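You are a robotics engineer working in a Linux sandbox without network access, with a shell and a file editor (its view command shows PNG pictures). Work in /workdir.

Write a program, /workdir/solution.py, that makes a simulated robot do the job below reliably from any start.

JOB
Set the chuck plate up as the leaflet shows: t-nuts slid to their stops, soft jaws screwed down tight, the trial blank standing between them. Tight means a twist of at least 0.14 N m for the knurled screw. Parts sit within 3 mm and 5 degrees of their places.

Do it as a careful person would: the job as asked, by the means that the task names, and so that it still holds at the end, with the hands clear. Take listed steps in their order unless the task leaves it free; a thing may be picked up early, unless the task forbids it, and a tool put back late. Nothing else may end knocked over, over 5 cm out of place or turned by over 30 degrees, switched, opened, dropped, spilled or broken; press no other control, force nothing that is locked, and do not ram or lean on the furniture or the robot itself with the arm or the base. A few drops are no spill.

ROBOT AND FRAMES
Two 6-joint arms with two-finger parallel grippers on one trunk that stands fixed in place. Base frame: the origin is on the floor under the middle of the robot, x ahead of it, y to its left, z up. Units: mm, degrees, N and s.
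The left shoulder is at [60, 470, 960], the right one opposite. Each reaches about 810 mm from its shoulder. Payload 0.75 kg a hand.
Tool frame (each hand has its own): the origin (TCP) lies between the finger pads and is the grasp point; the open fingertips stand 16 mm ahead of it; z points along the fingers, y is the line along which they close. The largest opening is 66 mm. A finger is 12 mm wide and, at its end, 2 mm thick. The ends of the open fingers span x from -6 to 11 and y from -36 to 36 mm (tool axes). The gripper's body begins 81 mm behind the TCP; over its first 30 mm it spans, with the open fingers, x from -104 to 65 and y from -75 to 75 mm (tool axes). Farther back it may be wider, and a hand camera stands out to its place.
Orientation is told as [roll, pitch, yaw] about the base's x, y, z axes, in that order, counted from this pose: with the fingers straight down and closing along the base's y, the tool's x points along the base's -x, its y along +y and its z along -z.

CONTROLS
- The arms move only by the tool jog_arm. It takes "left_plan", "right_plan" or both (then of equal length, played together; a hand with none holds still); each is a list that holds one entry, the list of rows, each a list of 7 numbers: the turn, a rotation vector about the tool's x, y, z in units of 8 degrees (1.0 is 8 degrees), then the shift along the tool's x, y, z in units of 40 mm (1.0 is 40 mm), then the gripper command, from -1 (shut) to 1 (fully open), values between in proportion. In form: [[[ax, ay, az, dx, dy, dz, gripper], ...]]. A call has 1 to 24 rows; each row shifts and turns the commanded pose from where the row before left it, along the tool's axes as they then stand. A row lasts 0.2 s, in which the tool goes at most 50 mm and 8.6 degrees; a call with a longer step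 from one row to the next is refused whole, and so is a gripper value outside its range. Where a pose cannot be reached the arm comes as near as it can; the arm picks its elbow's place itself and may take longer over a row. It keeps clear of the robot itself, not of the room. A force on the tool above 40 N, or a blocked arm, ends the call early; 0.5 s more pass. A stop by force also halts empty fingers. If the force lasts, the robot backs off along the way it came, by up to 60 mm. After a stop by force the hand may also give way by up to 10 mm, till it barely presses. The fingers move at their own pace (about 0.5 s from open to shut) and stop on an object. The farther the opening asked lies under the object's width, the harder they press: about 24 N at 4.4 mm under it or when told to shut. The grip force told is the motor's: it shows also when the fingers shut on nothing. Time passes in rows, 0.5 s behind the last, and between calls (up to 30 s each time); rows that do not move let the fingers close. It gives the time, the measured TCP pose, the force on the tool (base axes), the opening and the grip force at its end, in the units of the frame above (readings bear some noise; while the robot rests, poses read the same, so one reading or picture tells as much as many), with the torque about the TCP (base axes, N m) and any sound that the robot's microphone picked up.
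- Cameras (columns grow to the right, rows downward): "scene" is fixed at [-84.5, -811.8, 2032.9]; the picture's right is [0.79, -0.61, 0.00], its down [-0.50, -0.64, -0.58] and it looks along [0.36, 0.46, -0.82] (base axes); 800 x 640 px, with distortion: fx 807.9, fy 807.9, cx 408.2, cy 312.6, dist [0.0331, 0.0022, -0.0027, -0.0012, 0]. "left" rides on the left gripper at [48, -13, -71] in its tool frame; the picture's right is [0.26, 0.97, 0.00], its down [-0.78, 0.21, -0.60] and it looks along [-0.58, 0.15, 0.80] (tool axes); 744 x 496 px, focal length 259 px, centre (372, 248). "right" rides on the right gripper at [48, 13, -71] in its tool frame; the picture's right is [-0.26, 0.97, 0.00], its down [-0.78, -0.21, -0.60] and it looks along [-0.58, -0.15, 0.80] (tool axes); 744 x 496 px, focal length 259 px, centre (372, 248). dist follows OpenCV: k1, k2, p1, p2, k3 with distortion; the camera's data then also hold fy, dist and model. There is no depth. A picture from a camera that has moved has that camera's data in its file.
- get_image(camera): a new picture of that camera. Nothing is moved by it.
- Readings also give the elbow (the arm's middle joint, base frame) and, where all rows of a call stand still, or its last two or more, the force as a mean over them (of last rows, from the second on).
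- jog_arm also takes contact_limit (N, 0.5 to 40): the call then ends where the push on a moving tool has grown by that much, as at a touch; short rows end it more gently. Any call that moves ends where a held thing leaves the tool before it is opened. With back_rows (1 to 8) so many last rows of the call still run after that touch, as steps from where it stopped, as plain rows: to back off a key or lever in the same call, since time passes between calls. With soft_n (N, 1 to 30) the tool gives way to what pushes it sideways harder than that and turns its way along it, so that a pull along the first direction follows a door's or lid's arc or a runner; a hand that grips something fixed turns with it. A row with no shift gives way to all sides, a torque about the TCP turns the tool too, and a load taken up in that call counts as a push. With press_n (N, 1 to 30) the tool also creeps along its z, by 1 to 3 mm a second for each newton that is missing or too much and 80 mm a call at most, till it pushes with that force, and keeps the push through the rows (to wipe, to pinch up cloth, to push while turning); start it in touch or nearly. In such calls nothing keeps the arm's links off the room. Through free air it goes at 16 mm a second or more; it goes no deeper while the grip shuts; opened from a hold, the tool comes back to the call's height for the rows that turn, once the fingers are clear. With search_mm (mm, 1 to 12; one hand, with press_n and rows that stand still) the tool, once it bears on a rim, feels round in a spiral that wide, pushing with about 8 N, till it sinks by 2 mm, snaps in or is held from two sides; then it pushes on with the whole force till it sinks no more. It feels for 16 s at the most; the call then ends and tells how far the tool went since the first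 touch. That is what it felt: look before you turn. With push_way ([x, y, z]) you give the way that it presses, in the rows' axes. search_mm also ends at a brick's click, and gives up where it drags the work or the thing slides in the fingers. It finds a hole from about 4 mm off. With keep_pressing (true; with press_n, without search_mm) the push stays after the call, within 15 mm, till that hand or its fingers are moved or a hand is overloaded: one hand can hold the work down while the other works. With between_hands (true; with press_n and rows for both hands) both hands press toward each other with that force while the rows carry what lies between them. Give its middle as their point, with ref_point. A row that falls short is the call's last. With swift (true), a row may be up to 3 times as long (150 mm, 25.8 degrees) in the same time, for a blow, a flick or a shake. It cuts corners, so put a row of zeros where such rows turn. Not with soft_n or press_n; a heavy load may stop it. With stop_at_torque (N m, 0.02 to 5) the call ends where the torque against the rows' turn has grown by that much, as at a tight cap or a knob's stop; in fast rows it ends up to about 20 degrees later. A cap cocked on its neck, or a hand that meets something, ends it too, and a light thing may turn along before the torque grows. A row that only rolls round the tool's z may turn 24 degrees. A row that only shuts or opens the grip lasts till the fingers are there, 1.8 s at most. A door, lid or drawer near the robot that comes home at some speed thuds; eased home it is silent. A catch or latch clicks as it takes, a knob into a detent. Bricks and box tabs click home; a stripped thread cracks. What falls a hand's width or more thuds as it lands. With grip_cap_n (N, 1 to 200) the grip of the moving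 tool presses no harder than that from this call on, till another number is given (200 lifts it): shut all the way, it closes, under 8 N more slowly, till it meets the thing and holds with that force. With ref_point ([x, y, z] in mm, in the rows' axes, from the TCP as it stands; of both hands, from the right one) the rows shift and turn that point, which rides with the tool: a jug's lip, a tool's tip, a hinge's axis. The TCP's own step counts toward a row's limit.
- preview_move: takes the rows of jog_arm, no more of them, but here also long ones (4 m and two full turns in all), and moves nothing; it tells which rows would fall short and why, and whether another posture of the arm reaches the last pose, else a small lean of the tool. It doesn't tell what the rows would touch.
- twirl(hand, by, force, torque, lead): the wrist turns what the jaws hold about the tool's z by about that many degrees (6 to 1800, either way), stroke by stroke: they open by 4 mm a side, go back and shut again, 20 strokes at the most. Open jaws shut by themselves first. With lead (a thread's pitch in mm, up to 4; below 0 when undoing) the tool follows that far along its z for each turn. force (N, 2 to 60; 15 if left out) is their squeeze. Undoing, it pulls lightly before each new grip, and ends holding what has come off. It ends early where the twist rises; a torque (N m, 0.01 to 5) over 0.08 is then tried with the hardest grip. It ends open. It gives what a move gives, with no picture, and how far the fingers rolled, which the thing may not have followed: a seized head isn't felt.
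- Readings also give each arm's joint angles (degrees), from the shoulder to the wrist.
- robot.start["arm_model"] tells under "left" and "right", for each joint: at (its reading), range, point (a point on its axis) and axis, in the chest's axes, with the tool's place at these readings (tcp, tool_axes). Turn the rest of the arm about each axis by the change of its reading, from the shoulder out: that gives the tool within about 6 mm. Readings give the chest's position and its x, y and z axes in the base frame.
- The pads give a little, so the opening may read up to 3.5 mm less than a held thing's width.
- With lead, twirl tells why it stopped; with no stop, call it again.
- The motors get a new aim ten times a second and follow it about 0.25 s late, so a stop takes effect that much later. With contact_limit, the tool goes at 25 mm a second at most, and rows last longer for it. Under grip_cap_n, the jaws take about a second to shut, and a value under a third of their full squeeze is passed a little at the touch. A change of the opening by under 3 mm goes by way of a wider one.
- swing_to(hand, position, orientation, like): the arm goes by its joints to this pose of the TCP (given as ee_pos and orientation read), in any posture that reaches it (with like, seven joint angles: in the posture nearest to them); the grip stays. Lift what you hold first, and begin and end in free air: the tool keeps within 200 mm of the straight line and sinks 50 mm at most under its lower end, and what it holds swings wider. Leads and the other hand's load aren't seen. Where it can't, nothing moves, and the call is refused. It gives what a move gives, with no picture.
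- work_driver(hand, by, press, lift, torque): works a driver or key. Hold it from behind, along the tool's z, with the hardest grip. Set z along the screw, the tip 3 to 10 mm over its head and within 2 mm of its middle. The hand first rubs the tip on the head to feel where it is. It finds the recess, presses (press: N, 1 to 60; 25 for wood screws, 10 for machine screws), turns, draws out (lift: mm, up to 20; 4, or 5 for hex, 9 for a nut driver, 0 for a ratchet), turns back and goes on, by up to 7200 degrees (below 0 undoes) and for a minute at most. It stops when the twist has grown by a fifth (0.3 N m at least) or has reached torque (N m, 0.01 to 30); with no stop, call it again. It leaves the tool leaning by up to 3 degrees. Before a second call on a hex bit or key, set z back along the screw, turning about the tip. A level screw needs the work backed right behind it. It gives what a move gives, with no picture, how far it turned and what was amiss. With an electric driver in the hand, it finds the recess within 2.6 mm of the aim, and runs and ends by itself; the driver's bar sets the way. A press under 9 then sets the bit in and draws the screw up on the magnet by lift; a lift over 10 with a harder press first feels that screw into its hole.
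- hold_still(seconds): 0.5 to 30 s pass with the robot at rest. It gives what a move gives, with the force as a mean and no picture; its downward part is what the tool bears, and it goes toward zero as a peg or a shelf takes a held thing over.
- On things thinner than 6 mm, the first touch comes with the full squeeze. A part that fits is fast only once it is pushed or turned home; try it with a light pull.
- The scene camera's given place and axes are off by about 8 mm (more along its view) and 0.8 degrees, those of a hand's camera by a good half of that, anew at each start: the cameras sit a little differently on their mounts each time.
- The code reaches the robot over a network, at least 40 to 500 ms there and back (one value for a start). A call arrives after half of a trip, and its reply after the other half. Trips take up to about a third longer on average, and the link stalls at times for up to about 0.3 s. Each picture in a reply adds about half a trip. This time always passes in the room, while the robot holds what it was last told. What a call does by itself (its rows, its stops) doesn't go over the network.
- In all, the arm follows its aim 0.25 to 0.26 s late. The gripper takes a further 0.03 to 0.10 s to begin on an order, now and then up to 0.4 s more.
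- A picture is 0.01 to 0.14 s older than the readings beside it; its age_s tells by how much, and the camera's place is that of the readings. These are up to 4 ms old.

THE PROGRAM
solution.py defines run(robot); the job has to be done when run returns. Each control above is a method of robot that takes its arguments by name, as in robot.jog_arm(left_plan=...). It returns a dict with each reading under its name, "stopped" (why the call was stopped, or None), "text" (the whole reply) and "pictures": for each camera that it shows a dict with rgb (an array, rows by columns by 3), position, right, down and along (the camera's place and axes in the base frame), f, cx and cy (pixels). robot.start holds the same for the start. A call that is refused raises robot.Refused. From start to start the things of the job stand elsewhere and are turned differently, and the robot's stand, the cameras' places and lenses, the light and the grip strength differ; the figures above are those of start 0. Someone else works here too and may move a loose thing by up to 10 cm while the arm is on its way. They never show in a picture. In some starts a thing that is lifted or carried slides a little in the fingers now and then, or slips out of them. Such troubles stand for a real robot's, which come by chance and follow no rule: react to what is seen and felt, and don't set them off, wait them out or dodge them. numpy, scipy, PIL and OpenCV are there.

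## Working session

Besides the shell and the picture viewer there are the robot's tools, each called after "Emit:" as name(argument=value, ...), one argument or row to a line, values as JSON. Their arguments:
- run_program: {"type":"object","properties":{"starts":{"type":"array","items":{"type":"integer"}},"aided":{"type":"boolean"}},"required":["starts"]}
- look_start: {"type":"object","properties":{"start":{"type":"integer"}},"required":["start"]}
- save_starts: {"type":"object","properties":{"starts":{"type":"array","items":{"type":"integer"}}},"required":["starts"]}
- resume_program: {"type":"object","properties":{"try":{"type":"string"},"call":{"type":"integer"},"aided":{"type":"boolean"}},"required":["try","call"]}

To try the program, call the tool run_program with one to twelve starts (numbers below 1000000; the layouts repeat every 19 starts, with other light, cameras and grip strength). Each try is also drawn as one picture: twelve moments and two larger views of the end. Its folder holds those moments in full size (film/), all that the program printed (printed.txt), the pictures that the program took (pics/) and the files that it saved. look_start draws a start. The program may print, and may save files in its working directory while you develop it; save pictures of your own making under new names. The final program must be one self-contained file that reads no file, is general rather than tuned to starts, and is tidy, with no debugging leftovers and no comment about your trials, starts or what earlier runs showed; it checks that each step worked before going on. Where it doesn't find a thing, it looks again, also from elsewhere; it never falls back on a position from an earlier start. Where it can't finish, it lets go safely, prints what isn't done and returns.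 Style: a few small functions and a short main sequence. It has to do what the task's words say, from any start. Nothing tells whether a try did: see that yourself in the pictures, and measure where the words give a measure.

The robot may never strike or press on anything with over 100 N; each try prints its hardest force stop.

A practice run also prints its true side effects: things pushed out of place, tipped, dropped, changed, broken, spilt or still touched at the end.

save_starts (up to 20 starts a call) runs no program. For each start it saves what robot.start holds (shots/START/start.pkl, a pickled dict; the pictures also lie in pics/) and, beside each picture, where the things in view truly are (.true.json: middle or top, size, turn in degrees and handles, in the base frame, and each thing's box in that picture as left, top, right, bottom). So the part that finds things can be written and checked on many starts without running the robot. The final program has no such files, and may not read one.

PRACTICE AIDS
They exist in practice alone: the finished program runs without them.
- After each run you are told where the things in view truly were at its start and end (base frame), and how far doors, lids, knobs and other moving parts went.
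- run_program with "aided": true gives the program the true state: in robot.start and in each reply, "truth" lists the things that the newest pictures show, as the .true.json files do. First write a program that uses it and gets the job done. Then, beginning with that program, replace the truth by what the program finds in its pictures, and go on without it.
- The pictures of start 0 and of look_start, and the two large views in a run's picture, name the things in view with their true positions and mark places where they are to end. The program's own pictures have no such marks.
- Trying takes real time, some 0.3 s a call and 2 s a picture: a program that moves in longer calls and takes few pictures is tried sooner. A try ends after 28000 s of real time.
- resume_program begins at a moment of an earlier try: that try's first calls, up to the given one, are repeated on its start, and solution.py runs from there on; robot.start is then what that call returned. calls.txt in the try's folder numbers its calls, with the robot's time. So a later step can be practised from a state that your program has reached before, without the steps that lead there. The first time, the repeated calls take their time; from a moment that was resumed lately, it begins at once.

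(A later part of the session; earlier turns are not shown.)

```bash
cd /workdir; cat src/c_vision.py
```

```text
# ---------------------------------------------------------------- pictures

def camera_pose(picture):
    pose = shift(*picture["position"])
    pose[:3, :3] = Rotation.from_matrix(np.c_[picture["right"], picture["down"], picture["along"]]).as_matrix()
    return pose


class View:
    """A hand camera's picture. Poses given to it are in the camera's frame."""

    def __init__(self, picture):
        self.colour = cv2.GaussianBlur(picture["rgb"].astype(np.float32), (0, 0), 0.7)
        self.grey = np.log(picture["rgb"].astype(np.float32).mean(2) + 8)
        self.green = (np.log(self.colour + 8) @ np.float32([-0.5, 1, -0.5]))
        self.focal, self.centre = picture["f"], np.array([picture["cx"], picture["cy"]])
        self.clear = np.zeros(self.grey.shape, np.uint8)
        self.clear[3:-3, 3:-3] = 1
        self.screens = []       # shapes and poses of known things that may hide others
        self.up = None          # the vertical, where parts may lie on their side

    def pixels(self, points):
        return points[..., :2] / np.maximum(points[..., 2:], 1) * self.focal + self.centre

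    def sample(self, image, pixels):
        return cv2.remap(image, pixels.astype(np.float32), None, cv2.INTER_LINEAR)

    def shows(self, points):
        """Which points are in the picture and not covered."""
        if not len(points):
            return np.zeros(0, bool)
        shows = (self.sample(self.clear, self.pixels(points)[None])[0] > 0) & (points[:, 2] > 1)
        for shape, pose in self.screens:
            shows &= ~shape.hides(apply(inverse(pose), points), inverse(pose)[:3, 3])
        return shows

    def cover(self, shape, pose):
        """Rule out the part of the picture that the shape takes up."""
        for body in shape.solids:
            hull = cv2.convexHull(self.pixels(apply(pose, body.points)).round().astype(np.int32))
            cv2.fillConvexPoly(self.clear, hull, 0)
            cv2.polylines(self.clear, [hull], True, 0, 5)

    def mat(self):
        """Which pixels show the green mat."""
        green = cv2.GaussianBlur(self.green, (0, 0), 1.5)
        level = max(np.percentile(green[self.clear > 0], 85), 0.15)
        light = np.percentile(self.grey[self.clear > 0], 60)
        return np.uint8((green > 0.55 * level) & (self.grey > light - 0.8))

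    def plane(self, pose, half, step):
        """A square grid in the pose's x-y plane and its pixels."""
        ticks = np.arange(-half, half + step / 2, step)
        grid = np.dstack([*np.meshgrid(ticks, ticks), np.zeros((len(ticks),) * 2)])
        return grid, self.pixels(apply(pose, grid))

    def spots(self, image, pose, half, step, profile, radius, least):
        """Points of the pose's x-y plane round which the image follows profile(distance)."""
        grid, pixels = self.plane(pose, half, step)
        top = self.sample(image, pixels)
        top -= top.mean()
        ticks = np.arange(-int(radius / step), int(radius / step) + 1) * step
        distance = np.hypot(*np.meshgrid(ticks, ticks))
        disc = (distance <= radius).astype(np.float32)
        pattern = (profile(distance) - profile(distance)[disc > 0].mean()) * disc
        spread = cv2.filter2D(top * top, -1, disc) - cv2.filter2D(top, -1, disc) ** 2 / disc.sum()
        score = cv2.filter2D(top, -1, pattern / np.linalg.norm(pattern))
        score /= np.sqrt(spread.clip(0) + disc.sum() * 0.015 ** 2)
        peak = (score == cv2.dilate(score, disc.astype(np.uint8))) & (score > least)
        peak &= cv2.erode(self.sample(self.clear, pixels), np.ones((5, 5)), borderValue=0) > 0
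        rows, cols = np.nonzero(peak)
        points = grid[rows, cols]
        for axis, (dr, dc) in enumerate(((0, 1), (1, 0))):
            before, after = score[rows - dr, cols - dc], score[rows + dr, cols + dc]
            points[:, axis] += step * (after - before) / (4 * score[rows, cols] - 2 * (before + after) + 1e-9)
        return points

    def outline(self, shape, pose, above=-np.inf):
        return shape.outline(inverse(pose)[:3, 3], above, None if self.up is None else self.up @ pose[:3, :3])

    def edges(self, shape, pose, reach, above=-np.inf):
        """Match the shape's outline to the nearest edges in the picture."""
        points, directions = self.outline(shape, pose, above)
        keep = self.shows(apply(pose, points))
        points, directions = points[keep], directions[keep]
        if len(points) < 12:
            return None
        at = self.pixels(apply(pose, points))
        along = self.pixels(apply(pose, points + directions)) - at
        weight = np.linalg.norm(along, axis=1).clip(0, 3) / 3
        along = unit(along)
        across = along[:, ::-1] * (-1, 1)
        steps = np.arange(-reach - 1.5, reach + 1.6, 0.5)
        line = at[:, None] + steps[:, None] * across[:, None]
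        values = sum(self.sample(self.colour, line + side * along[:, None]) for side in (-1, 0, 1)) / 3
        rise, steps = values[:, 4:] - values[:, :-4], steps[2:-2]
        change = np.linalg.norm(rise.clip(0) if shape.dark else rise, axis=2)
        contrast = change / (np.linalg.norm(values[:, 2:-2], axis=2) + 30)
        peak = (change[:, 1:-1] >= change[:, :-2]) & (change[:, 1:-1] > change[:, 2:])
        merit = peak * np.sqrt((contrast[:, 1:-1] - 0.03).clip(0)) * np.exp(-0.5 * (steps[1:-1] / reach) ** 2)
        row, best = np.arange(len(at)), merit.argmax(1) + 1
        before, here, after = (change[row, best + k] for k in (-1, 0, 1))
        offset = steps[best] + (0.25 * (after - before) / (2 * here - before - after + 1e-6)).clip(-0.5, 0.5)
        strength = (merit.max(1) > 0) * ((contrast[row, best] - 0.03) / 0.07).clip(0, 1)
        score = np.average(strength * np.exp(-2 * (offset / reach) ** 2), weights=weight)
        weight *= strength / max(1, weight.sum() / 40)
        return Matches(points, at + offset[:, None] * across, across, weight, score)

    def edge_maps(self):
        """For eight directions, how clearly an edge of that direction runs near each pixel."""
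        dx, dy = (cv2.Sobel(np.log(self.colour + 20), -1, *order) for order in ((1, 0), (0, 1)))
        slopes = [np.linalg.norm(dx * cos + dy * sin, axis=2) for cos, sin in np.float32(circle(1, 16)[:8])]
        edges = [(2 * slopes[k - 4] - 4 * slopes[k] - 0.2).clip(0, 1) * self.clear for k in range(8)]
        return np.array([cv2.GaussianBlur(cv2.dilate(edge, np.ones((3, 3))), (0, 0), 0.8) for edge in edges])

    def outline_scores(self, maps, shape, pose, offsets):
        """How well the shape's outline lies on the edge maps at a pose shifted by each of the offsets."""
        points, directions = self.outline(shape, pose)
        some = np.linspace(0, len(points) - 1, 48).astype(int)
        at = apply(pose, points[some])
        along = self.pixels(apply(pose, points[some] + directions[some])) - self.pixels(at)
        ways = np.round(np.arctan2(along[:, 1], along[:, 0]) * 8 / np.pi).astype(int) % 8
        cols, rows = (self.pixels(at + offsets[:, None]) + 0.5).astype(int).T
        return maps[ways[:, None], rows.clip(0, maps.shape[1] - 1), cols.clip(0, maps.shape[2] - 1)].mean(0)

    def rings(self, plate, half, least):
        """The dark rings of the cover screws, as points on the plate's face."""
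        return self.spots(self.grey, plate, half, 1 / 3, lambda r: -np.exp(-((r - 2.3) / 0.75) ** 2), 4.2, least)

    def ring_matches(self, plate, found, expected, tolerance):
        """Match found rings to those that the plate has."""
        if not len(found):
            return None
        distance = np.linalg.norm(found[:, None] - expected, axis=2)
        known = np.nonzero(distance.min(0) < tolerance)[0]
        if len(known) < 4:
            return None
        at = self.pixels(apply(plate, found[distance.argmin(0)[known]]))
        return Matches(RINGS[known].repeat(2, 0), at.repeat(2, 0), np.tile(np.eye(2), (len(known), 1)),
                       np.full(2 * len(known), 12.0), len(known))


class Matches:
    """Points of a thing and the pixels where they were seen, measured along given directions."""

    def __init__(self, points, pixels, across, weight, score):
        self.points, self.pixels, self.across, self.weight, self.score = points, pixels, across, weight, score

    def misfit(self, view, pose):
        return ((view.pixels(apply(pose, self.points)) - self.pixels) * self.across).sum(1)


def adjust(view, matches, place, prior, spread, state, tolerance):
    """Robust Kalman update of a state from which place(state) gives a thing's pose in the view."""
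    for _ in range(2):
        misfit = matches.misfit(view, place(state))
        slopes = np.array([matches.misfit(view, place(state + step)) - misfit
                           for step in np.eye(len(state)) * 1e-3]).T * 1e3
        weighted = slopes.T * matches.weight / (1 + (misfit / tolerance) ** 2) ** 2
        known = inverse(spread)
        after = inverse(known + weighted @ slopes)
        state = state - after @ (weighted @ misfit + known @ (state - prior))
    return state, after


def fit_shape(view, shape, place, prior, spread, state=None, reaches=(4, 3, 2, 2), above=-np.inf):
    """Draw the shape's outline onto the picture's edges; gives state, spread and the share that fits."""
    state = prior if state is None else state
    for reach in reaches:
        matches = view.edges(shape, place(state), reach, above)
        if matches is None:
            return prior, spread, 0.0
        state, after = adjust(view, matches, place, prior, spread, state, reach * 0.6)
    matches = view.edges(shape, place(state), 2, above)
    return state, after, matches.score if matches else 0.0


def fit_pose(view, shape, pose, sigmas, **options):
    """The best pose near the given one, and its score."""
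    state, _, score = fit_shape(view, shape, lambda x: pose @ twist(x), np.zeros(6),
                                np.diag(np.square(sigmas, dtype=float)), **options)
    return pose @ twist(state), score
```

```bash
cd /workdir; cat src/d_arm.py src/e_find.py
```

```text
# ---------------------------------------------------------------- arms

class Calibration:
    """Kalman filter for what an arm's readings miss, fed by its camera.

    The state: joint offsets, the stand's pose, sag, the camera's mount, a small rest that holds
    only near the last look, and the place and yaw of the thing that is being looked at.
    """
    JOINTS, STAND, SAG, MOUNT, REST, THING = (slice(*ends) for ends in
                                              ((0, 6), (6, 12), (12, 15), (15, 21), (21, 27), (27, 30)))
    SIGMAS = np.array([1, 1, 1, 3, 2, 6, 4, 4, 5, 0.6, 0.6, 0.1, 0.6, 0.8, 0.8,
                       5, 5, 5, 0.4, 0.4, 0.4, 0.5, 0.5, 0.4, 0.12, 0.12, 0.1, 30, 30, 15])

    def __init__(self, shoulder, mount):
        self.shoulder, self.nominal_mount = shoulder, mount
        self.state, self.spread = np.zeros(len(self.SIGMAS)), np.diag(self.SIGMAS ** 2)

    def hand(self, q, state=None):
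        state = self.state if state is None else state
        upper, fore, hand = np.sin(np.radians([q[1] + 11, q[1] + q[2], q[1] + q[2] + q[4]]))
        levers = 0.6 * (upper + fore) + 0.12 * hand - 1, fore + 0.2 * hand - 1, hand
        q = q + state[self.JOINTS]
        q[[1, 2, 4]] += state[self.SAG] * levers
        return self.shoulder @ twist(state[self.STAND]) @ forward(q) @ twist(state[self.REST])

    def mount(self, state=None):
        return self.nominal_mount @ twist((self.state if state is None else state)[self.MOUNT])

    def joints_for(self, pose):
        tool = inverse(self.shoulder) @ pose
        for _ in range(4):
            q = joints(tool)
            tool = forward(q) @ inverse(self.hand(q)) @ pose
        return joints(tool)

    def fade(self, part, keep):
        """Keep only that share of a part of the state."""
        factor = np.ones(len(self.state))
        factor[part] = keep
        self.state = self.state * factor
        self.spread = self.spread * np.outer(factor, factor) + np.diag((1 - factor ** 2) * self.SIGMAS ** 2)


class Arm:
    """One arm with its fingers and its camera; poses are true poses of the tool."""

    def __init__(self, robot, name):
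        self.robot, self.name, self.side = robot, name, 1 if name == "left" else -1
        self.shoulder = shift(60, 470 * self.side, 960)
        self.read(robot.start)
        self.aim, self.in_step = forward(self.q), False
        mount = inverse(self.shoulder @ self.aim) @ camera_pose(robot.start["pictures"][name])
        self.model = Calibration(self.shoulder, mount)
        self.opening = 66.0
        self.leads = np.zeros(6)            # which way each joint moved last
        self.slack = np.zeros((6, 3))       # learnt extra lead of the aim, by joint and way
        self.looked_from, self.watched = self.q, None
        self.knows_fingers, self.surveys = False, 0
        self.thing, self.hold = None, None  # what the hand holds, and its pose in the tool frame
        self.width = 0.0                    # the fingers' gap on it

    def read(self, reply):
        tool = shift(*reply[self.name + "_ee_pos"])
        tool[:3, :3] = Rotation.from_euler("xyz", reply[self.name + "_orientation"], degrees=True).as_matrix()
        self.q = joints(inverse(self.shoulder) @ tool @ DOWN)
        self.gap, self.reply = reply[self.name + "_finger_gap"], reply
        self.force, self.torque = np.array(reply[self.name + "_wrist_force"]), reply[self.name + "_torque"][2]

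    def resync(self):
        """Rows only change the commanded pose; where it is not known, set it anew. For free air."""
        if not self.in_step:
            position, orientation, like = (list(self.reply[f"{self.name}_{key}"])
                                           for key in ("ee_pos", "orientation", "joint angles"))
            self.read(self.reply)
            self.aim, self.in_step = forward(self.q), True
            with contextlib.suppress(self.robot.Refused):
                self.read(self.robot.swing_to(hand=self.name, position=position, orientation=orientation, like=like))

    @property
    def pose(self):
        return self.model.hand(self.q)

    @property
    def camera(self):
        return self.camera_at(self.q)

    def camera_at(self, q):
        return self.model.hand(q) @ self.model.mount()

    def overreach(self, pose, kind=None):
        """How far the wrist would be beyond its comfortable reach at a pose, with a part of that kind."""
        q = joints(inverse(self.shoulder) @ pose)
        wrist = wrist_of(forward(q) @ inverse(self.model.hand(q)) @ pose)
        weight = kind.weight if kind else self.thing.kind.weight if self.thing else 0
        return max(np.linalg.norm(wrist), np.hypot(*wrist[:2]) + 18 * (weight - 2)) - REACH

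    def cramped(self, pose):
        return np.linalg.norm(wrist_of(pose) - self.shoulder[:3, 3]) < NEAREST

    def reaches(self, pose, kind=None):
        q = self.model.joints_for(pose)
        return (self.overreach(pose, kind) <= 0 and not self.cramped(pose) and above_ground(pose) > TABLE + 2
                and q[1] < 66 and abs(q[3]) < 80 and 20 < q[4] < 120 and abs(q[5]) < 168)

    def lead(self, q):
        """How far the aim must lie from the joint angles q for friction and weight."""
        reach = np.hypot(*wrist_of(forward(q))[:2])
        load = give(q, (0, 0, -self.thing.kind.weight)) if self.thing else np.zeros(6)
        band = np.array([0.15, 0.0017 * reach, 0.44, 0.05, 0.17, 0.12]) + 0.4 * abs(load)
        sag = np.array([0, 0.0027 * reach - 0.1, 0.36, 0, 0.12, 0]) + load
        return band * self.leads - sag + self.slack[range(6), self.leads.astype(int)]

    def send(self, aims, **options):
        """Run the aim through these poses."""
        rows = []
        for aim in aims:
            step = untwist(inverse(self.aim) @ aim)
            if np.allclose(step[:5], 0):
                step[:5], parts = 0, int(abs(step[5]) / 23.5) + 1
            else:
                parts = int(max(np.linalg.norm(step[:3]) / 49, np.linalg.norm(step[3:]) / 8.5)) + 1
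            for k in range(parts):
                ahead = apply(turn(*-step[3:] * k / parts), step[:3])
                rows.append(np.r_[step[3:] / 8 / parts, ahead / 40 / parts, self.opening / 33 - 1].tolist())
            self.aim = aim
        for first in range(0, len(rows), 24):
            try:
                self.read(self.robot.jog_arm(**{self.name + "_plan": [rows[first:first + 24]]}, **options))
                why = self.reply["stopped"] or next((key for key in self.reply if "out of reach" in key), None)
            except self.robot.Refused as refusal:
                why = str(refusal)
            if why:
                self.aim, self.in_step = forward(self.q), False
            if why or self.has_lost():
                raise Stopped(f"the {self.name} arm: {why or 'the part left the fingers'}")

    def has_lost(self):
        return self.thing is not None and self.gap < self.width - 5

    def move(self, *goals, step=32.0, force=None):
        """Go through the goals in straight lines, by about step mm a row, against what needs that force."""
        start, last, aims = self.q, self.q, []
        for goal in goals:
            end = self.model.joints_for(goal)
            a, b = forward(start), forward(end)
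            rows = int(max(np.linalg.norm((b - a)[:3, 3]), 4.5 * abs(end - start)[3:].max()) / step) + 1
            easing = [1 - 0.3 / rows] if goal is goals[-1] else []
            for share in np.r_[np.arange(1, rows) / rows, easing, 1]:
                tool = forward(start + share * (end - start))
                tool[:3, 3] = (a + share * (b - a))[:3, 3]
                q = joints(tool)
                moves = abs(q - last) > 0.03
                self.leads = np.where(moves, np.sign(q - last), self.leads)
                last = np.where(moves, q, last)
                aims.append(forward(q + self.lead(q) + (0 if force is None else give(q, force))))
            start = end
        self.send(aims)

    def roll(self, angle, step=23.0, **options):
        """Turn the tool about its own axis; positive is clockwise from above."""
        rows, self.leads[5] = int(abs(angle) / step) + 1, np.sign(angle)
        self.send([self.aim @ turn(z=angle * (row + 1) / rows) for row in range(rows)], **options)

    def settle(self, goal, within=0.9):
        """Go to a nearby goal in free air and correct what friction leaves."""
        for _ in range(4):
            self.move(goal, step=12)
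            lacking = (joints(self.aim) - self.q - self.lead(self.q)).clip(-0.5, 0.5)
            self.slack += 0.15 * lacking[:, None]
            self.slack[range(6), self.leads.astype(int)] += 0.25 * lacking
            miss = (self.pose @ TIPS - goal @ TIPS)[:3, 3]
            if np.linalg.norm(miss * (1, 1, 0.5)) < within:
                return

    def lowest(self, pose):
        """Height of the lowest point of the hand and what it holds, at a pose."""
        held = apply(pose @ self.hold, self.thing.kind.shape.corners)[:, 2].min() if self.thing else np.inf
        return min(above_ground(pose), held)

    def travel(self, goal, above=845.0):
        """Go to a pose, passing over everything lower than the given height."""
        start, stops = self.pose, []
        if apart(start, goal) > 8 or np.linalg.norm(untwist(inverse(start) @ goal)[3:]) > 10:
            stops = [drawn_in(self, shift(z=above - self.lowest(pose)) @ pose)
                     for pose in (start, goal) if self.lowest(pose) < above - 3]
        self.resync()
        for pose in stops + [goal]:
            self.move(pose)

    def grip(self, opening):
        if opening != self.opening:
            self.opening = opening
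            self.send([self.aim] * 2)

    def look(self):
        picture = self.robot.get_image(camera=self.name)["pictures"][self.name]
        self.q = joints(inverse(self.shoulder) @ camera_pose(picture) @ inverse(self.model.nominal_mount))
        self.model.fade(Calibration.REST, np.exp(-0.02 - np.linalg.norm(self.q - self.looked_from) / 30))
        self.looked_from = self.q
        return View(picture)

    def view(self):
        """A new picture with the fingers and what they hold ruled out; checks how that is held."""
        view, tool = self.look(), inverse(self.model.mount())
        view.cover(finger_shape(self.gap), tool)
        if self.thing:
            self.measure_hold(view)
            view.cover(self.thing.kind.shape, tool @ self.hold)
        return view

    def measure_hold(self, view):
        """Follow a held part that has slid between the pads."""
        tool, shape = inverse(self.model.mount()), self.thing.kind.shape

        def fit(sigmas, reaches):
            return fit_shape(view, shape, lambda x: tool @ twist(x) @ self.hold, np.zeros(6),
                             np.diag(np.square(sigmas)), reaches=reaches)
        still, _, score = fit((0.3, 0.2, 0.3, 0.3, 0.5, 0.3), (3, 2, 2))
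        slid, _, better = fit((4, 0.3, 4, 0.5, 6, 0.5), (16, 10, 6, 4, 2, 2))
        _say('hold',self.thing.kind.name,still,'%.2f'%score,slid,'%.2f'%better)
        self.hold = twist(slid if better > score + 0.08 else still) @ self.hold

    def find_fingers(self, view):
        """Work out where the camera sits from the outline of the fingers."""
        model, reaches = self.model, (28, 28, 20, 20, 12, 12, 8, 8, 6, 4, 2, 8, 8, 6, 6, 4, 2, 2)
        for aside in (0, 0, 0), *np.eye(3) * 5, *np.eye(3) * -5:
            guess = model.state.copy()
            guess[Calibration.MOUNT][:3] = aside
            state, spread, score = fit_shape(view, finger_shape(self.gap), lambda x: inverse(model.mount(x)),
                                             model.state, model.spread, guess, reaches, above=-28)
            if score > 0.85:
                model.state, model.spread, self.knows_fingers = state, spread, True
                return

    def expect(self, thing):
        """Take a thing's pose as known, so that looking at it ties this arm's frame to the other's."""
        part = Calibration.THING
        self.model.fade(part, 0)
        self.model.state[part] = *thing.pose[:2, 3], yaw_of(thing.pose)
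        self.model.spread[part, part] = np.diag([2, 2, 0.5]) ** 2
        self.watched = thing

    def track(self, thing, rough, fit):
        """Refine a thing's rough pose and, if it has not moved since the last look, the calibration.

        fit(place, prior, spread, guess) measures the picture and gives a state, its spread and a score.
        """
        model, part = self.model, Calibration.THING
        seen = np.r_[rough[:2, 3], yaw_of(rough)]
        prior, spread, guess = model.state.copy(), model.spread, model.state.copy()
        guess[part] = seen[0], seen[1], prior[part][2] + wrap(seen[2] - prior[part][2])

        def place(x):
            return inverse(model.hand(self.q, x) @ model.mount(x)) @ flat(*x[part][:2], rough[2, 3], x[part][2])

        model.fade(part, 0)
        model.state, model.spread, score = fit(place, guess, model.spread, guess)
        if thing is self.watched:
            state, after, tied_score = fit(place, prior, spread, guess)
            _say('track %.2f %.2f %.1f'%(score,tied_score,(state - prior) @ np.linalg.solve(spread, state - prior)))
            if tied_score > score - 0.1 and (state - prior) @ np.linalg.solve(spread, state - prior) < 30:
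                model.state, model.spread = state, after
        self.watched = thing
        thing.pose = flat(*model.state[part][:2], rough[2, 3], model.state[part][2])
        return score


# ---------------------------------------------------------------- finding things

class Thing:
    def __init__(self, kind, pose):
        self.kind, self.pose = kind, pose

    def top(self):
        return apply(self.pose, self.kind.shape.corners)[:, 2].max()

    def middle(self):
        return shift(*apply(self.pose, self.kind.middle))

    def stands(self):
        """Whether it stands upright on the mat or, a screw, in its holder."""
        return self.pose[2, 2] > 0.99 and abs(self.pose[2, 3] - self.kind.base) < 4

    def rests(self):
        """The rests that come nearest to how it lies."""
        likeness = np.array([rest.pose[2, :3] @ self.pose[2, :3] for rest in self.kind.spun_rests])
        return [self.kind.spun_rests[i] for i in np.nonzero(likeness > likeness.max() - 1e-4)[0]]


def find_parts(camera, view, kind, around, half, above=-np.inf):
    """Poses and scores of the parts of a kind that stand near a pose and at its height."""
    eye = inverse(camera)
    top = eye @ shift(*around[:3, 3]) @ shift(z=kind.height)
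    if kind.hole:
        spots = view.spots(view.grey, top, half, 0.6, lambda r: np.tanh(r - kind.hole), kind.hole + 2.6, 0.7)
    else:
        spots = view.spots(view.green, top, half, 2, lambda r: np.tanh(r - kind.radius), kind.radius + 7, 0.55)
    found = []
    for spot in spots:
        poses = [eye @ flat(*(around[:3, 3] + spot), yaw) for yaw in range(0, max(kind.period, 1), 7)]
        scores = [getattr(view.edges(kind.shape, pose, 5, above), "score", 0) for pose in poses]
        if max(scores) > 0.35:
            pose, score = fit_pose(view, kind.shape, poses[np.argmax(scores)], (3, 3, 2, 1, 1, 6), above=above)
            found.append((camera @ pose, score))
    return found


def track_part(arm, view, thing, rough, above=-np.inf):
    def fit(place, prior, spread, guess):
        return fit_shape(view, thing.kind.shape, place, prior, spread, guess, above=above)
    return arm.track(thing, rough, fit)


def match_ring_pattern(found, limit):
    """Shift, turn and scale, as complex numbers, that lay the plate's rings best on the found ones."""
    seen, rings = found[:, :2] @ (1, 1j), RINGS[:, :2] @ (1, 1j)
    best = 3.4, None
    for first, second in itertools.combinations(seen, 2):
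        scales = (first - second) / (rings[:, None] - rings + 1e-9)
        offsets = first - scales * rings[:, None]
        likely = (abs(abs(scales) - 1) < 0.15) & (abs(np.angle(scales, deg=True)) < 61) & (abs(offsets) < limit)
        for scale, offset in zip(scales[likely], offsets[likely]):
            distance = abs(seen[:, None] - (scale * rings + offset)).min(0)
            score = (1 - (distance / 5) ** 2).clip(0).sum()
            if score > best[0]:
                best = score, (offset, scale)
    return best[1]


def track_plate(arm, view, plate, limit=15):
    """Measure the plate, which lies within the limit of where it was, by the rings of its covers."""
    pose = inverse(arm.camera) @ plate.pose
    found = view.rings(pose, 95 + limit, 0.62)
    pattern = match_ring_pattern(found, limit)
    if pattern is None:
        return False
    offset, scale = pattern
    rough = flat(offset.real, offset.imag, 0, np.angle(scale, deg=True))
    expected = apply(rough, RINGS * abs(scale))
    matches = view.ring_matches(pose, found, expected, 6)
    if matches is None:
        return False
    pose, loose = pose @ rough, np.diag([20, 20, 20, 4, 4, 10]) ** 2
    state, _ = adjust(view, matches, lambda x: pose @ twist(x), np.zeros(6), loose, np.zeros(6), 30)
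    pose = pose @ twist(adjust(view, matches, lambda x: pose @ twist(x), np.zeros(6), loose, state, 3)[0])
    matches = view.ring_matches(pose, view.rings(pose, 100, 0.7), RINGS, 1.5)
    if matches is None or matches.score < 5:
        return False

    def fit(place, prior, spread, guess):
        for tolerance in (100, 3, 0.6):
            guess, after = adjust(view, matches, place, prior, spread, guess, tolerance)
        return guess, after, np.mean(abs(matches.misfit(view, place(guess))) < 1)
    return arm.track(plate, plate.pose @ rough, fit) > 0.6
```

```bash
cd /workdir; cat src/f_bench.py src/g_handling.py
```

```text
# ---------------------------------------------------------------- the bench

def tool_pose(x, y, z, heading, lean=0.0):
    """Tool pose with the fingertips at a point, leaning them towards the heading."""
    return flat(x, y, z, heading) @ turn(y=-lean) @ DOWN @ inverse(TIPS)


def drawn_in(arm, pose):
    """The pose, moved towards the shoulder or away from it as far as the arm needs it."""
    inward = 4 * unit((arm.shoulder - pose)[:2, 3])
    for _ in range(80):
        if arm.overreach(pose) <= 0 and not arm.cramped(pose):
            break
        pose = shift(*-inward if arm.cramped(pose) else inward) @ pose
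    return pose


def heading_to(arm, pose):
    return bearing((pose - arm.shoulder)[:2, 3])


def mouths(plate):
    """The room that the nuts need in front of the slots of the plate at a pose."""
    return [Thing(BLOCK, plate @ turn(z=120 * number) @ shift(MOUTH - 6)) for number in range(3)]


class Bench:
    """What is known of the table: the mat, the plate, the loose parts and the fitted ones."""
    CELL, CELLS = 4.0, 351

    def __init__(self, robot):
        self.left, self.right = Arm(robot, "left"), Arm(robot, "right")
        self.middle = shift(500, 0, TABLE)
        self.mat, self.edges = np.zeros((self.CELLS, self.CELLS), bool), None
        self.plate, self.back = None, np.inf
        self.loose, self.lost, self.fitted, self.blocks = [], [], {}, []

    def other(self, arm):
        return self.right if arm is self.left else self.left

    def slot(self, number, radius=SEAT, height=FACE):
        return self.plate.pose @ turn(z=120 * number) @ shift(radius, 0, height - FACE)

    def things(self):
        return [self.plate, *self.loose, *self.fitted.values(), *self.blocks]

    def distances(self, points, things=None):
        """How far each point is from the things on the table, or from the given ones, up to 30 mm."""
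        least = np.full(len(points), 30.0)
        for thing in self.things() if things is None else things:
            local = apply(inverse(thing.pose), points)
            near = np.linalg.norm(local, axis=1) < np.hypot(thing.kind.radius, thing.kind.height) + 30
            for body in thing.kind.shape.solids if near.any() else ():
                outside = (local[near] @ body.equations[:, :3].T + body.equations[:, 3]).max(1)
                least[near] = np.minimum(least[near], outside)
        return least

    def room(self, points, apart_from=None):
        return self.distances(points, [thing for thing in self.things() if thing is not apart_from]).min()

    def inset(self, points):
        """How far each point lies inside the outline of the free mat."""
        if self.edges is None:
            self.edges = ConvexHull(self.cells()[cv2.erode(np.uint8(self.mat), np.ones((5, 5))) > 0]).equations
        inside = -(points[..., :2] @ self.edges[:, :2].T + self.edges[:, 2]).max(-1)
        return np.minimum(inside, self.back - points[..., 0])

    def cells(self):
        ticks = (np.arange(self.CELLS) - self.CELLS // 2) * self.CELL
        return np.dstack(np.meshgrid(ticks, ticks)) + self.middle[:2, 3]

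    def within(self, pose, radius):
        return np.linalg.norm(self.cells() - pose[:2, 3], axis=2) < radius

    def mat_in(self, view, camera):
        """Which cells of the table a view shows, and which of those as bare mat."""
        grid, pixels = view.plane(inverse(camera) @ self.middle, self.CELL * (self.CELLS // 2), self.CELL)
        seen = (view.sample(view.clear, pixels) > 0) & self.within(camera, 1.6 * (camera[2, 3] - TABLE))
        seen &= apply(inverse(camera) @ self.middle, grid)[..., 2] > 1
        return seen, seen & (view.sample(view.mat(), pixels) > 0)

    def lacks(self, kind):
        return sum(thing.kind is kind for thing in self.things()) < kind.count

    def check_time(self):
        if max(self.left.reply["time"], self.right.reply["time"]) > PATIENCE:
            raise OutOfTime("it takes too long")

    def note(self, kind, pose):
        """Enter a loose part, unless it is known."""
        if self.lacks(kind) and not any(apart(pose, thing.middle()) < 22 for thing in self.loose):
            self.loose.append(Thing(kind, flat(*pose[:2, 3], kind.base, yaw_of(pose))))
            if kind is SCREW:
                self.blocks.append(Thing(BLOCK, shift(*pose[:2, 3], TABLE)))


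def park(arm):
    pose = tool_pose(300, 420 * arm.side, 960, 0)
    if apart(arm.pose, pose) > 30:
        arm.travel(pose)


def scan(arm, turn_by=0.0):
    """Pictures of the arm's half of the table, with the joint angles they were taken at."""
    shots = []
    arm.grip(66)
    for x, y in ((240, 390), (340, 390), (440, 390), (540, 390), (540, 130), (440, 130), (340, 130), (240, 130)):
        pose = tool_pose(x, (y - 25) * arm.side + 40 + 3 * turn_by, 930, turn_by, 5)
        arm.travel(drawn_in(arm, pose))
        view = arm.look()
        if not arm.knows_fingers:
            arm.find_fingers(view)
        shots.append((view, arm.q))
    if not arm.knows_fingers:
        raise Trouble(f"the {arm.name} camera does not show its fingers")
    for view, _ in shots:
        view.cover(finger_shape(66), inverse(arm.model.mount()))
    return shots


def plate_candidates(bench, arm, shots):
    """Places where the pictures show a disc of the plate's size on the mat, the likeliest first."""
    seen, mat = (sum(part.astype(np.float32) for part in parts)
                 for parts in zip(*(bench.mat_in(view, arm.camera_at(q)) for view, q in shots)))
    distance = np.hypot(*np.mgrid[-40:41, -40:41]) * bench.CELL
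    disc, ring = np.float32(distance < 95), np.float32((distance > 130) & (distance < 160))
    bare, seen = mat / np.maximum(seen, 1), np.float32(seen > 0)
    score = (cv2.filter2D(bare, -1, ring) / np.maximum(cv2.filter2D(seen, -1, ring), ring.sum() / 2)
             + cv2.filter2D(seen - bare, -1, disc) / np.maximum(cv2.filter2D(seen, -1, disc), disc.sum() / 2))
    peaks = (score == cv2.dilate(score, np.ones((31, 31)))) & (score > 1.3)
    return bench.cells()[peaks][np.argsort(-score[peaks])][:3]


def study_plate(bench, arm, views, limit=15):
    """Look at the plate from several sides (heading, lean, height); gives how many looks found it."""
    found = 0
    for heading, lean, height in views:
        heading += heading_to(arm, bench.plate.pose)
        pose = tool_pose(*bench.plate.pose[:2, 3], height, heading, lean)
        pose = flat(0, 0, 0, heading) @ shift(-(height - FACE) * np.tan(np.radians(lean + 12))) @ turn(z=-heading) @ pose
        arm.travel(drawn_in(arm, pose))
        found += track_plate(arm, arm.view(), bench.plate, 15 if found else limit)
    return found


def find_plate(bench, shots):
    for x, y in plate_candidates(bench, bench.left, shots):
        bench.plate = Thing(PLATE, flat(x, y, FACE, 0))
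        if study_plate(bench, bench.left, ((0, 0, 875), (55, 12, 865), (-55, -10, 865), (0, 18, 850)), 60) >= 2:
            bench.back = bench.plate.pose[0, 3] + DEPTH
            return
    bench.plate = None
    raise Trouble("the plate was not found")


def read_shots(bench, arm, shots):
    """Enter the bare mat and the loose parts that the pictures show."""
    found = []
    for view, q in shots:
        camera = arm.camera_at(q)
        seen, bare = bench.mat_in(view, camera)
        bench.mat, bench.edges = bench.mat | bare, None
        below = apply(camera, (0, -30, 260))
        for kind in filter(bench.lacks, (NUT, JAW, SCREW, BLANK)):
            for pose, score in find_parts(camera, view, kind, shift(*below[:2], kind.base), 240, kind.hidden):
                near = seen & bench.within(pose, 80)
                on_mat = near.any() and bare[near].mean() > 0.25 and pose[0, 3] < bench.back
                if score > 0.7 and on_mat and apart(pose, bench.plate.pose) > PLATE_RADIUS:
                    found.append((score - apart(pose, camera) / 2000, kind, pose))
    for _, kind, pose in sorted(found, key=lambda each: -each[0]):
        bench.note(kind, pose)


def survey(bench, arm):
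    """Look over the arm's half of the table; each survey looks from other places than the last."""
    bench.check_time()
    park(bench.other(arm))
    shots = scan(arm, (0, 25, -25)[arm.surveys % 3])
    arm.surveys += 1
    if bench.plate is None:
        find_plate(bench, shots)
    elif arm is bench.right and arm.surveys == 1:
        known = bench.plate.pose
        arm.expect(bench.plate)
        study_plate(bench, arm, ((0, 10, 860), (45, 0, 870), (-30, 20, 850)), 50)
        bench.plate.pose = known
    read_shots(bench, arm, shots)
    return shots


# ---------------------------------------------------------------- handling loose parts

def hand_points(opening):
    """Points on the fingers, the camera and the gripper's body, in the tool frame."""
    return np.vstack([finger_shape(opening).edges[::4, 0], HAND_BODY])


def way_round(bench, start, end, radius):
    """Points from start to end, round the plate at that radius where a straight line would cross it."""
    line, middle = np.linspace(start, end, int(np.linalg.norm(end - start) / 20) + 2), bench.plate.pose[:2, 3]
    a, b = (start - middle) @ (1, 1j), (end - middle) @ (1, 1j)
    nearer = min(abs(a), abs(b), radius)
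    if nearer < PLATE_RADIUS - 50 or np.linalg.norm(line - middle, axis=1).min() > nearer - 5:
        return line
    arc = radius * a / abs(a) * np.exp(1j * np.angle(b / a) * np.linspace(0, 1, 25))
    free = [point for point in arc if all(((each - point) / point).real < 0.01 for each in (a, b))] or [arc[12]]
    corners = np.array([a, *free, b])
    run = np.r_[0, np.cumsum(abs(np.diff(corners)))]
    way = np.interp(np.linspace(0, run[-1], int(run[-1] / 20) + 2), run, corners)
    return middle + np.c_[way.real, way.imag]


def carry(bench, arm, goal):
    """Take the held part to a pose of the tool, low over the mat and no higher than the things on the way demand."""
    arm.resync()
    start, end, kind = arm.q, arm.model.joints_for(goal), arm.thing.kind
    points = np.vstack([hand_points(arm.gap), apply(arm.hold, kind.shape.edges[::3, 0])])
    way, poses = [arm.pose[:2, 3], goal[:2, 3]], []
    way = way_round(bench, *way, PLATE_RADIUS + kind.radius + 20) if apart(arm.pose, goal) > 150 else np.linspace(*way, 6)
    for share, place in zip(np.linspace(0, 1, len(way)), way):
        pose = arm.model.hand(start + share * (end - start))
        pose[:2, 3] = place
        pose[2, 3] += TABLE + 14 - arm.lowest(pose)
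        pose = drawn_in(arm, pose)
        while bench.room(apply(pose, points)) < 11:
            pose = drawn_in(arm, shift(z=5) @ pose)
        poses.append(pose)
    heights = maximum_filter1d([pose[2, 3] for pose in poses], 5)
    heights[-1] = max(heights[-1], goal[2, 3])
    poses = [drawn_in(arm, shift(z=height - pose[2, 3]) @ pose) for height, pose in zip(heights, poses)]
    if poses[0][2, 3] > arm.pose[2, 3] + 4:
        arm.move(poses[0], step=14)
    arm.move(*poses[1:], step=26)
    if poses[-1][2, 3] > goal[2, 3] + 2:
        arm.move(goal, step=14)


def go(bench, arm, goal):
    park(bench.other(arm))
    if arm.thing:
        carry(bench, arm, goal)
    else:
        way = np.linspace(arm.pose[:2, 3], goal[:2, 3], 30)
        tops = [thing.top() for thing in bench.things()
                if np.linalg.norm(way - thing.pose[:2, 3], axis=1).min() < thing.kind.radius + 120]
        arm.travel(goal, max(tops + [RAIL]) + 14)


def grips(thing):
    """Ways to hold a part as it lies, the most upright first: the lean and the tool's pose."""
    floor, frames = apply(thing.pose, thing.kind.shape.corners)[:, 2].min(), []
    for rest in thing.rests():
        across = thing.pose[:3, :3] @ rest.pose[1, :3]
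        frame = flat(*apply(thing.pose, rest.point), bearing(across) - 90) @ turn(x=np.degrees(np.arcsin(across[2])))
        frames += [frame, frame @ turn(z=180)]
    for lean in sorted(range(-40, 57, 8), key=abs):
        sin, cos = np.sin(np.radians(abs(lean))), np.cos(np.radians(lean))
        depth = min(rest.depth, (frame[2, 3] - floor - 3 - 5 * sin) / cos)
        tool = turn(y=-lean) @ shift(z=-depth) @ DOWN @ inverse(TIPS)
        yield from ((lean, frame @ tool) for frame in frames)


def opening_for(width):
    return min(width + 16, 66)


def best_grip(bench, arm, thing, suits):
    """The merit and the tool's pose in the part's frame for the best grip that suits what comes next."""
    kind, best = thing.kind, (-np.inf, None)
    points, upright = hand_points(opening_for(thing.rests()[0].width)), thing.pose[2, 2] > 0.9
    for lean, pose in grips(thing):
        merit = (-abs(lean) * upright * (2 + kind.weight) / 24 - (lean < 0)
                 - abs(wrap(bearing(pose[:2, 1]) - 90 - heading_to(arm, pose))) / 120)
        if merit > best[0] and arm.reaches(pose, kind) and arm.reaches(shift(z=30) @ pose, kind):
            merit -= max(arm.overreach(pose, kind) + 26, 0) / 16
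            room = min(bench.room(apply(shift(z=lift) @ pose, points), thing) for lift in (0, 15))
            merit += min(room - 7, 0)
            if merit > best[0] and room > 0 and suits(inverse(thing.pose) @ pose):
                best = merit, inverse(thing.pose) @ pose
    return best


def find_again(bench, arm, thing):
    """Measure a loose part in a new picture, wherever it may have been put; gives how far it was off."""
    view, kind = arm.view(), thing.kind
    others = [each for each in bench.loose if each is not thing]
    found = [pose for pose, score in find_parts(arm.camera, view, kind, thing.pose, 135, kind.hidden)
             if score > 0.66 and apart(pose, bench.plate.pose) > PLATE_RADIUS
             and all(apart(pose, each.pose) > min(20, apart(pose, thing.pose)) for each in others)]
    if not found:
        return None
    before, pose = thing.pose, min(found, key=lambda each: apart(each, thing.pose))
    yaw = yaw_of(before) + (wrap(yaw_of(pose) - yaw_of(before), kind.period) if kind.period else 0)
    thing.pose = flat(*pose[:2, 3], kind.base, yaw)
    track_part(arm, view, thing, thing.pose, kind.hidden)
    _say('found',kind.name,thing.pose[:3,3],'%.1f'%yaw_of(thing.pose),'off %.1f %.1f'%(apart(before, thing.pose),wrap(yaw_of(thing.pose) - yaw_of(before))))
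    return apart(before, thing.pose) + abs(wrap(yaw_of(thing.pose) - yaw_of(before))) / 3


def close_in(bench, arm, thing, suits):
    """Bring the open hand over a loose part, measuring it anew; gives the grip to take, if there is one."""
    close = not thing.stands()
    if close and not examine(bench, arm, thing):
        return lose(bench, thing)
    for _ in range(6):
        grip = best_grip(bench, arm, thing, suits)[1]
        if grip is None:
            break
        hover = shift(z=thing.top() + 10 - (thing.pose @ grip @ TIPS)[2, 3]) @ thing.pose @ grip
        go(bench, arm, drawn_in(arm, hover if close else shift(z=45) @ hover))
        off = find_again(bench, arm, thing) if thing.stands() else 0
        if off is None and not close:
            return lose(bench, thing)
        if close and off is not None and off < 4:
            return grip
        close = off is not None and off < 25
    return None


def lose(bench, thing):
    bench.loose.remove(thing)
    bench.lost.append(thing)


def pick(bench, arm, thing, suits):
    """Grip a loose part in a way that suits; tells whether that worked."""
    arm.grip(66)
    grip = close_in(bench, arm, thing, suits)
    if grip is None:
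        return False
    rest = thing.rests()[0]
    arm.grip(opening_for(rest.width))
    arm.settle(shift(z=thing.top() + 4 - (thing.pose @ grip @ TIPS)[2, 3]) @ thing.pose @ grip, 1.2)
    arm.settle(thing.pose @ grip)
    _say('at grip',untwist(inverse(thing.pose @ grip)@arm.pose))
    arm.grip(0)
    _say('gap',arm.gap,rest.width)
    if abs(arm.gap - rest.width) > 4:
        release(arm, rest.width)
        return False
    hold = shift(y=-apply(inverse(arm.pose) @ thing.pose, rest.point)[1]) @ inverse(arm.pose) @ thing.pose
    if thing.stands():
        track_part(arm, arm.view(), thing, arm.pose @ hold, thing.kind.hidden)
        hold = inverse(arm.pose) @ thing.pose
    arm.thing, arm.hold, arm.width = thing, hold, arm.gap
    bench.loose.remove(thing)
    return True


def release(arm, width):
    """Stop pressing, let go of something that wide and draw the fingers up clear of it."""
    pose = arm.pose
    arm.move(pose)
    arm.thing = None
    arm.grip(opening_for(width))
    arm.move(shift(z=14) @ pose, drawn_in(arm, shift(z=32) @ pose), step=10)


def free_spots(bench, radius, arms, keep_out=()):
    """Places on the mat with room for a part, the handiest for the given arms first."""
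    spots = bench.cells()[::3, ::3].reshape(-1, 2)
    room = bench.inset(spots)
    for thing in [*bench.things(), *mouths(bench.plate.pose), *keep_out]:
        room = np.minimum(room, np.linalg.norm(spots - thing.pose[:2, 3], axis=1) - thing.kind.radius)
    away = np.max([np.linalg.norm(spots - arm.shoulder[:2, 3], axis=1) for arm in arms], axis=0)
    cost = (away - 530).clip(0) + 3 * (radius + 30 - room).clip(0) + np.linalg.norm(spots - arms[0].pose[:2, 3], axis=1) / 10
    order = np.argsort(cost)
    return spots[order][room[order] > radius + 6][:60]


def landing(kind, grip):
    """The best rest in which a part held so can be laid on the mat, and its pose as it is let go.

    Where the hand would touch the mat the part is let go tilted, and drops onto its face by itself.
    """
    options = [(9, 0, 0, kind.rests[-1]._replace(steps=9), None)]
    for index, rest in enumerate(kind.spun_rests):
        tool = rest.pose @ grip
        if abs(tool[2, 1]) > 0.14 or tool[2, 2] > -0.3:
            continue
        for tilt in range(0, min(25, int(420 / apply(rest.pose, kind.middle)[2])), 4):
            pose = kind.laid(tool @ turn(y=-tilt * np.sign(tool[2, 0])) @ inverse(grip)) if tilt else rest.pose
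            if above_ground(pose @ grip) > 2.5 and (pose @ grip)[2, 2] < -0.55:
                options.append((rest.steps, tilt, index, rest, pose))
                break
    return min(options)[3:]


def leads_to(kind, steps):
    """The test for grips with which a part can be laid down at most so many regrips from standing."""
    return lambda grip: landing(kind, grip)[0].steps <= steps


def choose_spot(bench, arm, suits, keep_out):
    """Poses for the held part, as it is let go and as it comes to lie, from which the left hand can take it on."""
    kind, grip = arm.thing.kind, inverse(arm.hold)
    rest, let_go = landing(kind, grip)
    if let_go is None:
        rest, let_go = Thing(kind, arm.pose @ arm.hold).rests()[0], kind.laid(arm.pose @ arm.hold)
    onward = leads_to(kind, rest.steps - 1) if rest.steps else suits
    points, unturned = hand_points(opening_for(arm.width)), bearing(arm.pose[:2, 1]) - bearing((let_go @ grip)[:2, 1])
    for x, y in free_spots(bench, kind.radius + 10 * rest.steps, (arm, bench.left), keep_out):
        for yaw in sorted(range(-180, 180, 20), key=abs):
            spot = flat(x, y, TABLE, unturned + yaw)
            tool = spot @ let_go @ grip
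            if (arm.reaches(tool) and arm.reaches(shift(z=30) @ tool) and bench.room(apply(tool, points)) > 8
                    and best_grip(bench, bench.left, Thing(kind, spot @ rest.pose), onward)[0] > -4.5):
                return spot @ let_go, spot @ rest.pose
    raise Trouble(f"there is no place to put the {kind.name}")


def put_down(bench, arm, suits, keep_out=()):
    """Lay the held part on a free place of the mat, upright if the grip allows it."""
    thing = arm.thing
    for _ in range(4):
        pose, thing.pose = choose_spot(bench, arm, suits, keep_out)
        go(bench, arm, drawn_in(arm, shift(z=30) @ pose @ inverse(arm.hold)))
        seen, bare = bench.mat_in(arm.view(), arm.camera)
        taken = seen & ~bare & bench.within(thing.middle(), thing.kind.radius + 5)
        _say('spot',thing.pose[:3,3],thing.pose[2,:3],pose[2,:3],taken.sum())
        if taken.sum() < 25:
            break
        bench.blocks.append(Thing(BLOCK, shift(*thing.middle()[:2, 3], TABLE)))
    tool = pose @ inverse(arm.hold)
    arm.move(shift(z=8) @ tool, step=16)
    arm.move(shift(z=-4) @ tool, step=3)
    _say('down',(arm.pose@arm.hold)[:3,3]-pose[:3,3])
    release(arm, arm.width)
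    bench.loose.append(thing)


def shoves(bench, arm, thing):
    """Ways to push a part 45 mm on with the fingertips: their merit, the tool's first pose and the direction."""
    points, middle = apply(thing.pose, thing.kind.shape.edges[::3, 0]), thing.middle()[:3, 3]
    fingers, tight = hand_points(12), min(bench.room(points + (0, 0, 3), thing), 3)
    for angle, back in itertools.product(range(0, 360, 20), (0, 1)):
        way = apply(turn(z=angle), (1, 0, 0))
        behind = middle + way * (((points - middle) @ way).min() - 15)
        start = tool_pose(*behind[:2], points[:, 2].min() + 6, angle + 180 * back, 12 - 24 * back)
        poses = [shift(z=45) @ start] + [shift(*way * step) @ start for step in (0, 20, 40, 55)]
        rooms = [bench.room(points + way * step + (0, 0, 3), thing) for step in (10, 25, 45)]
        if (min(rooms) > tight - 4 and bench.inset(middle + 45 * way) > 35 and all(map(arm.reaches, poses))
                and min(bench.room(apply(pose, fingers), thing) for pose in poses) > 2):
            yield rooms[-1] - abs(arm.model.joints_for(start)[5]) / 30 - 5 * (arm is bench.right), start, way


def shove(bench, thing):
    """Push a part that leaves the fingers no room out into the open."""
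    options = [(*option, arm) for arm in (bench.left, bench.right) for option in shoves(bench, arm, thing)]
    if not options:
        lose(bench, thing)
        raise Trouble(f"the {thing.kind.name} lies where the fingers cannot get at it")
    _, start, way, arm = max(options, key=lambda option: option[0])
    _say('SHOVE',thing.middle()[:3,3],way)
    arm.grip(12)
    go(bench, arm, drawn_in(arm, shift(z=thing.top() + 10 - (start @ TIPS)[2, 3]) @ start))
    arm.settle(start, 2)
    thing.pose = shift(*45 * way) @ thing.pose
    arm.move(shift(*55 * way) @ start, step=5)
    arm.move(shift(*45 * way) @ start, drawn_in(arm, shift(*45 * way + (0, 0, 45)) @ start), step=10)
    arm.grip(66)
    if not examine(bench, arm, thing):
        lose(bench, thing)


def relay(bench, thing, suits, keep_out=()):
    """Move a loose part to where the left hand can take it as needed; a fallen one is turned up on the way."""
    steps = thing.rests()[0].steps
    for test in leads_to(thing.kind, max(steps - 1, 0)), leads_to(thing.kind, 2):
        left, right = (best_grip(bench, arm, thing, test)[0] for arm in (bench.left, bench.right))
        if max(left, right) > -np.inf:
            arm = bench.left if left + 1 > right else bench.right
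            if pick(bench, arm, thing, test):
                put_down(bench, arm, suits, keep_out)
            return
    shove(bench, thing)


def fetch(bench, kind, suits):
    """Get a part of a kind into the left hand, a fallen one before the others."""
    arm = bench.left
    for _ in range(10):
        bench.check_time()
        find_lost(bench)
        things = [thing for thing in bench.loose if thing.kind is kind]
        things = [thing for thing in things if not thing.stands() or in_front([thing], bench.plate.pose)] or things
        if not things:
            search_table(bench, kind)
            continue
        merits = [-np.inf if thing.rests()[0].steps else best_grip(bench, arm, thing, suits)[0] for thing in things]
        if max(merits) < -6:
            relay(bench, min(things, key=lambda thing: apart(thing.pose, arm.shoulder)), suits)
        elif pick(bench, arm, things[np.argmax(merits)], suits):
            return
    raise Trouble(f"no {kind.name} could be taken up")
```

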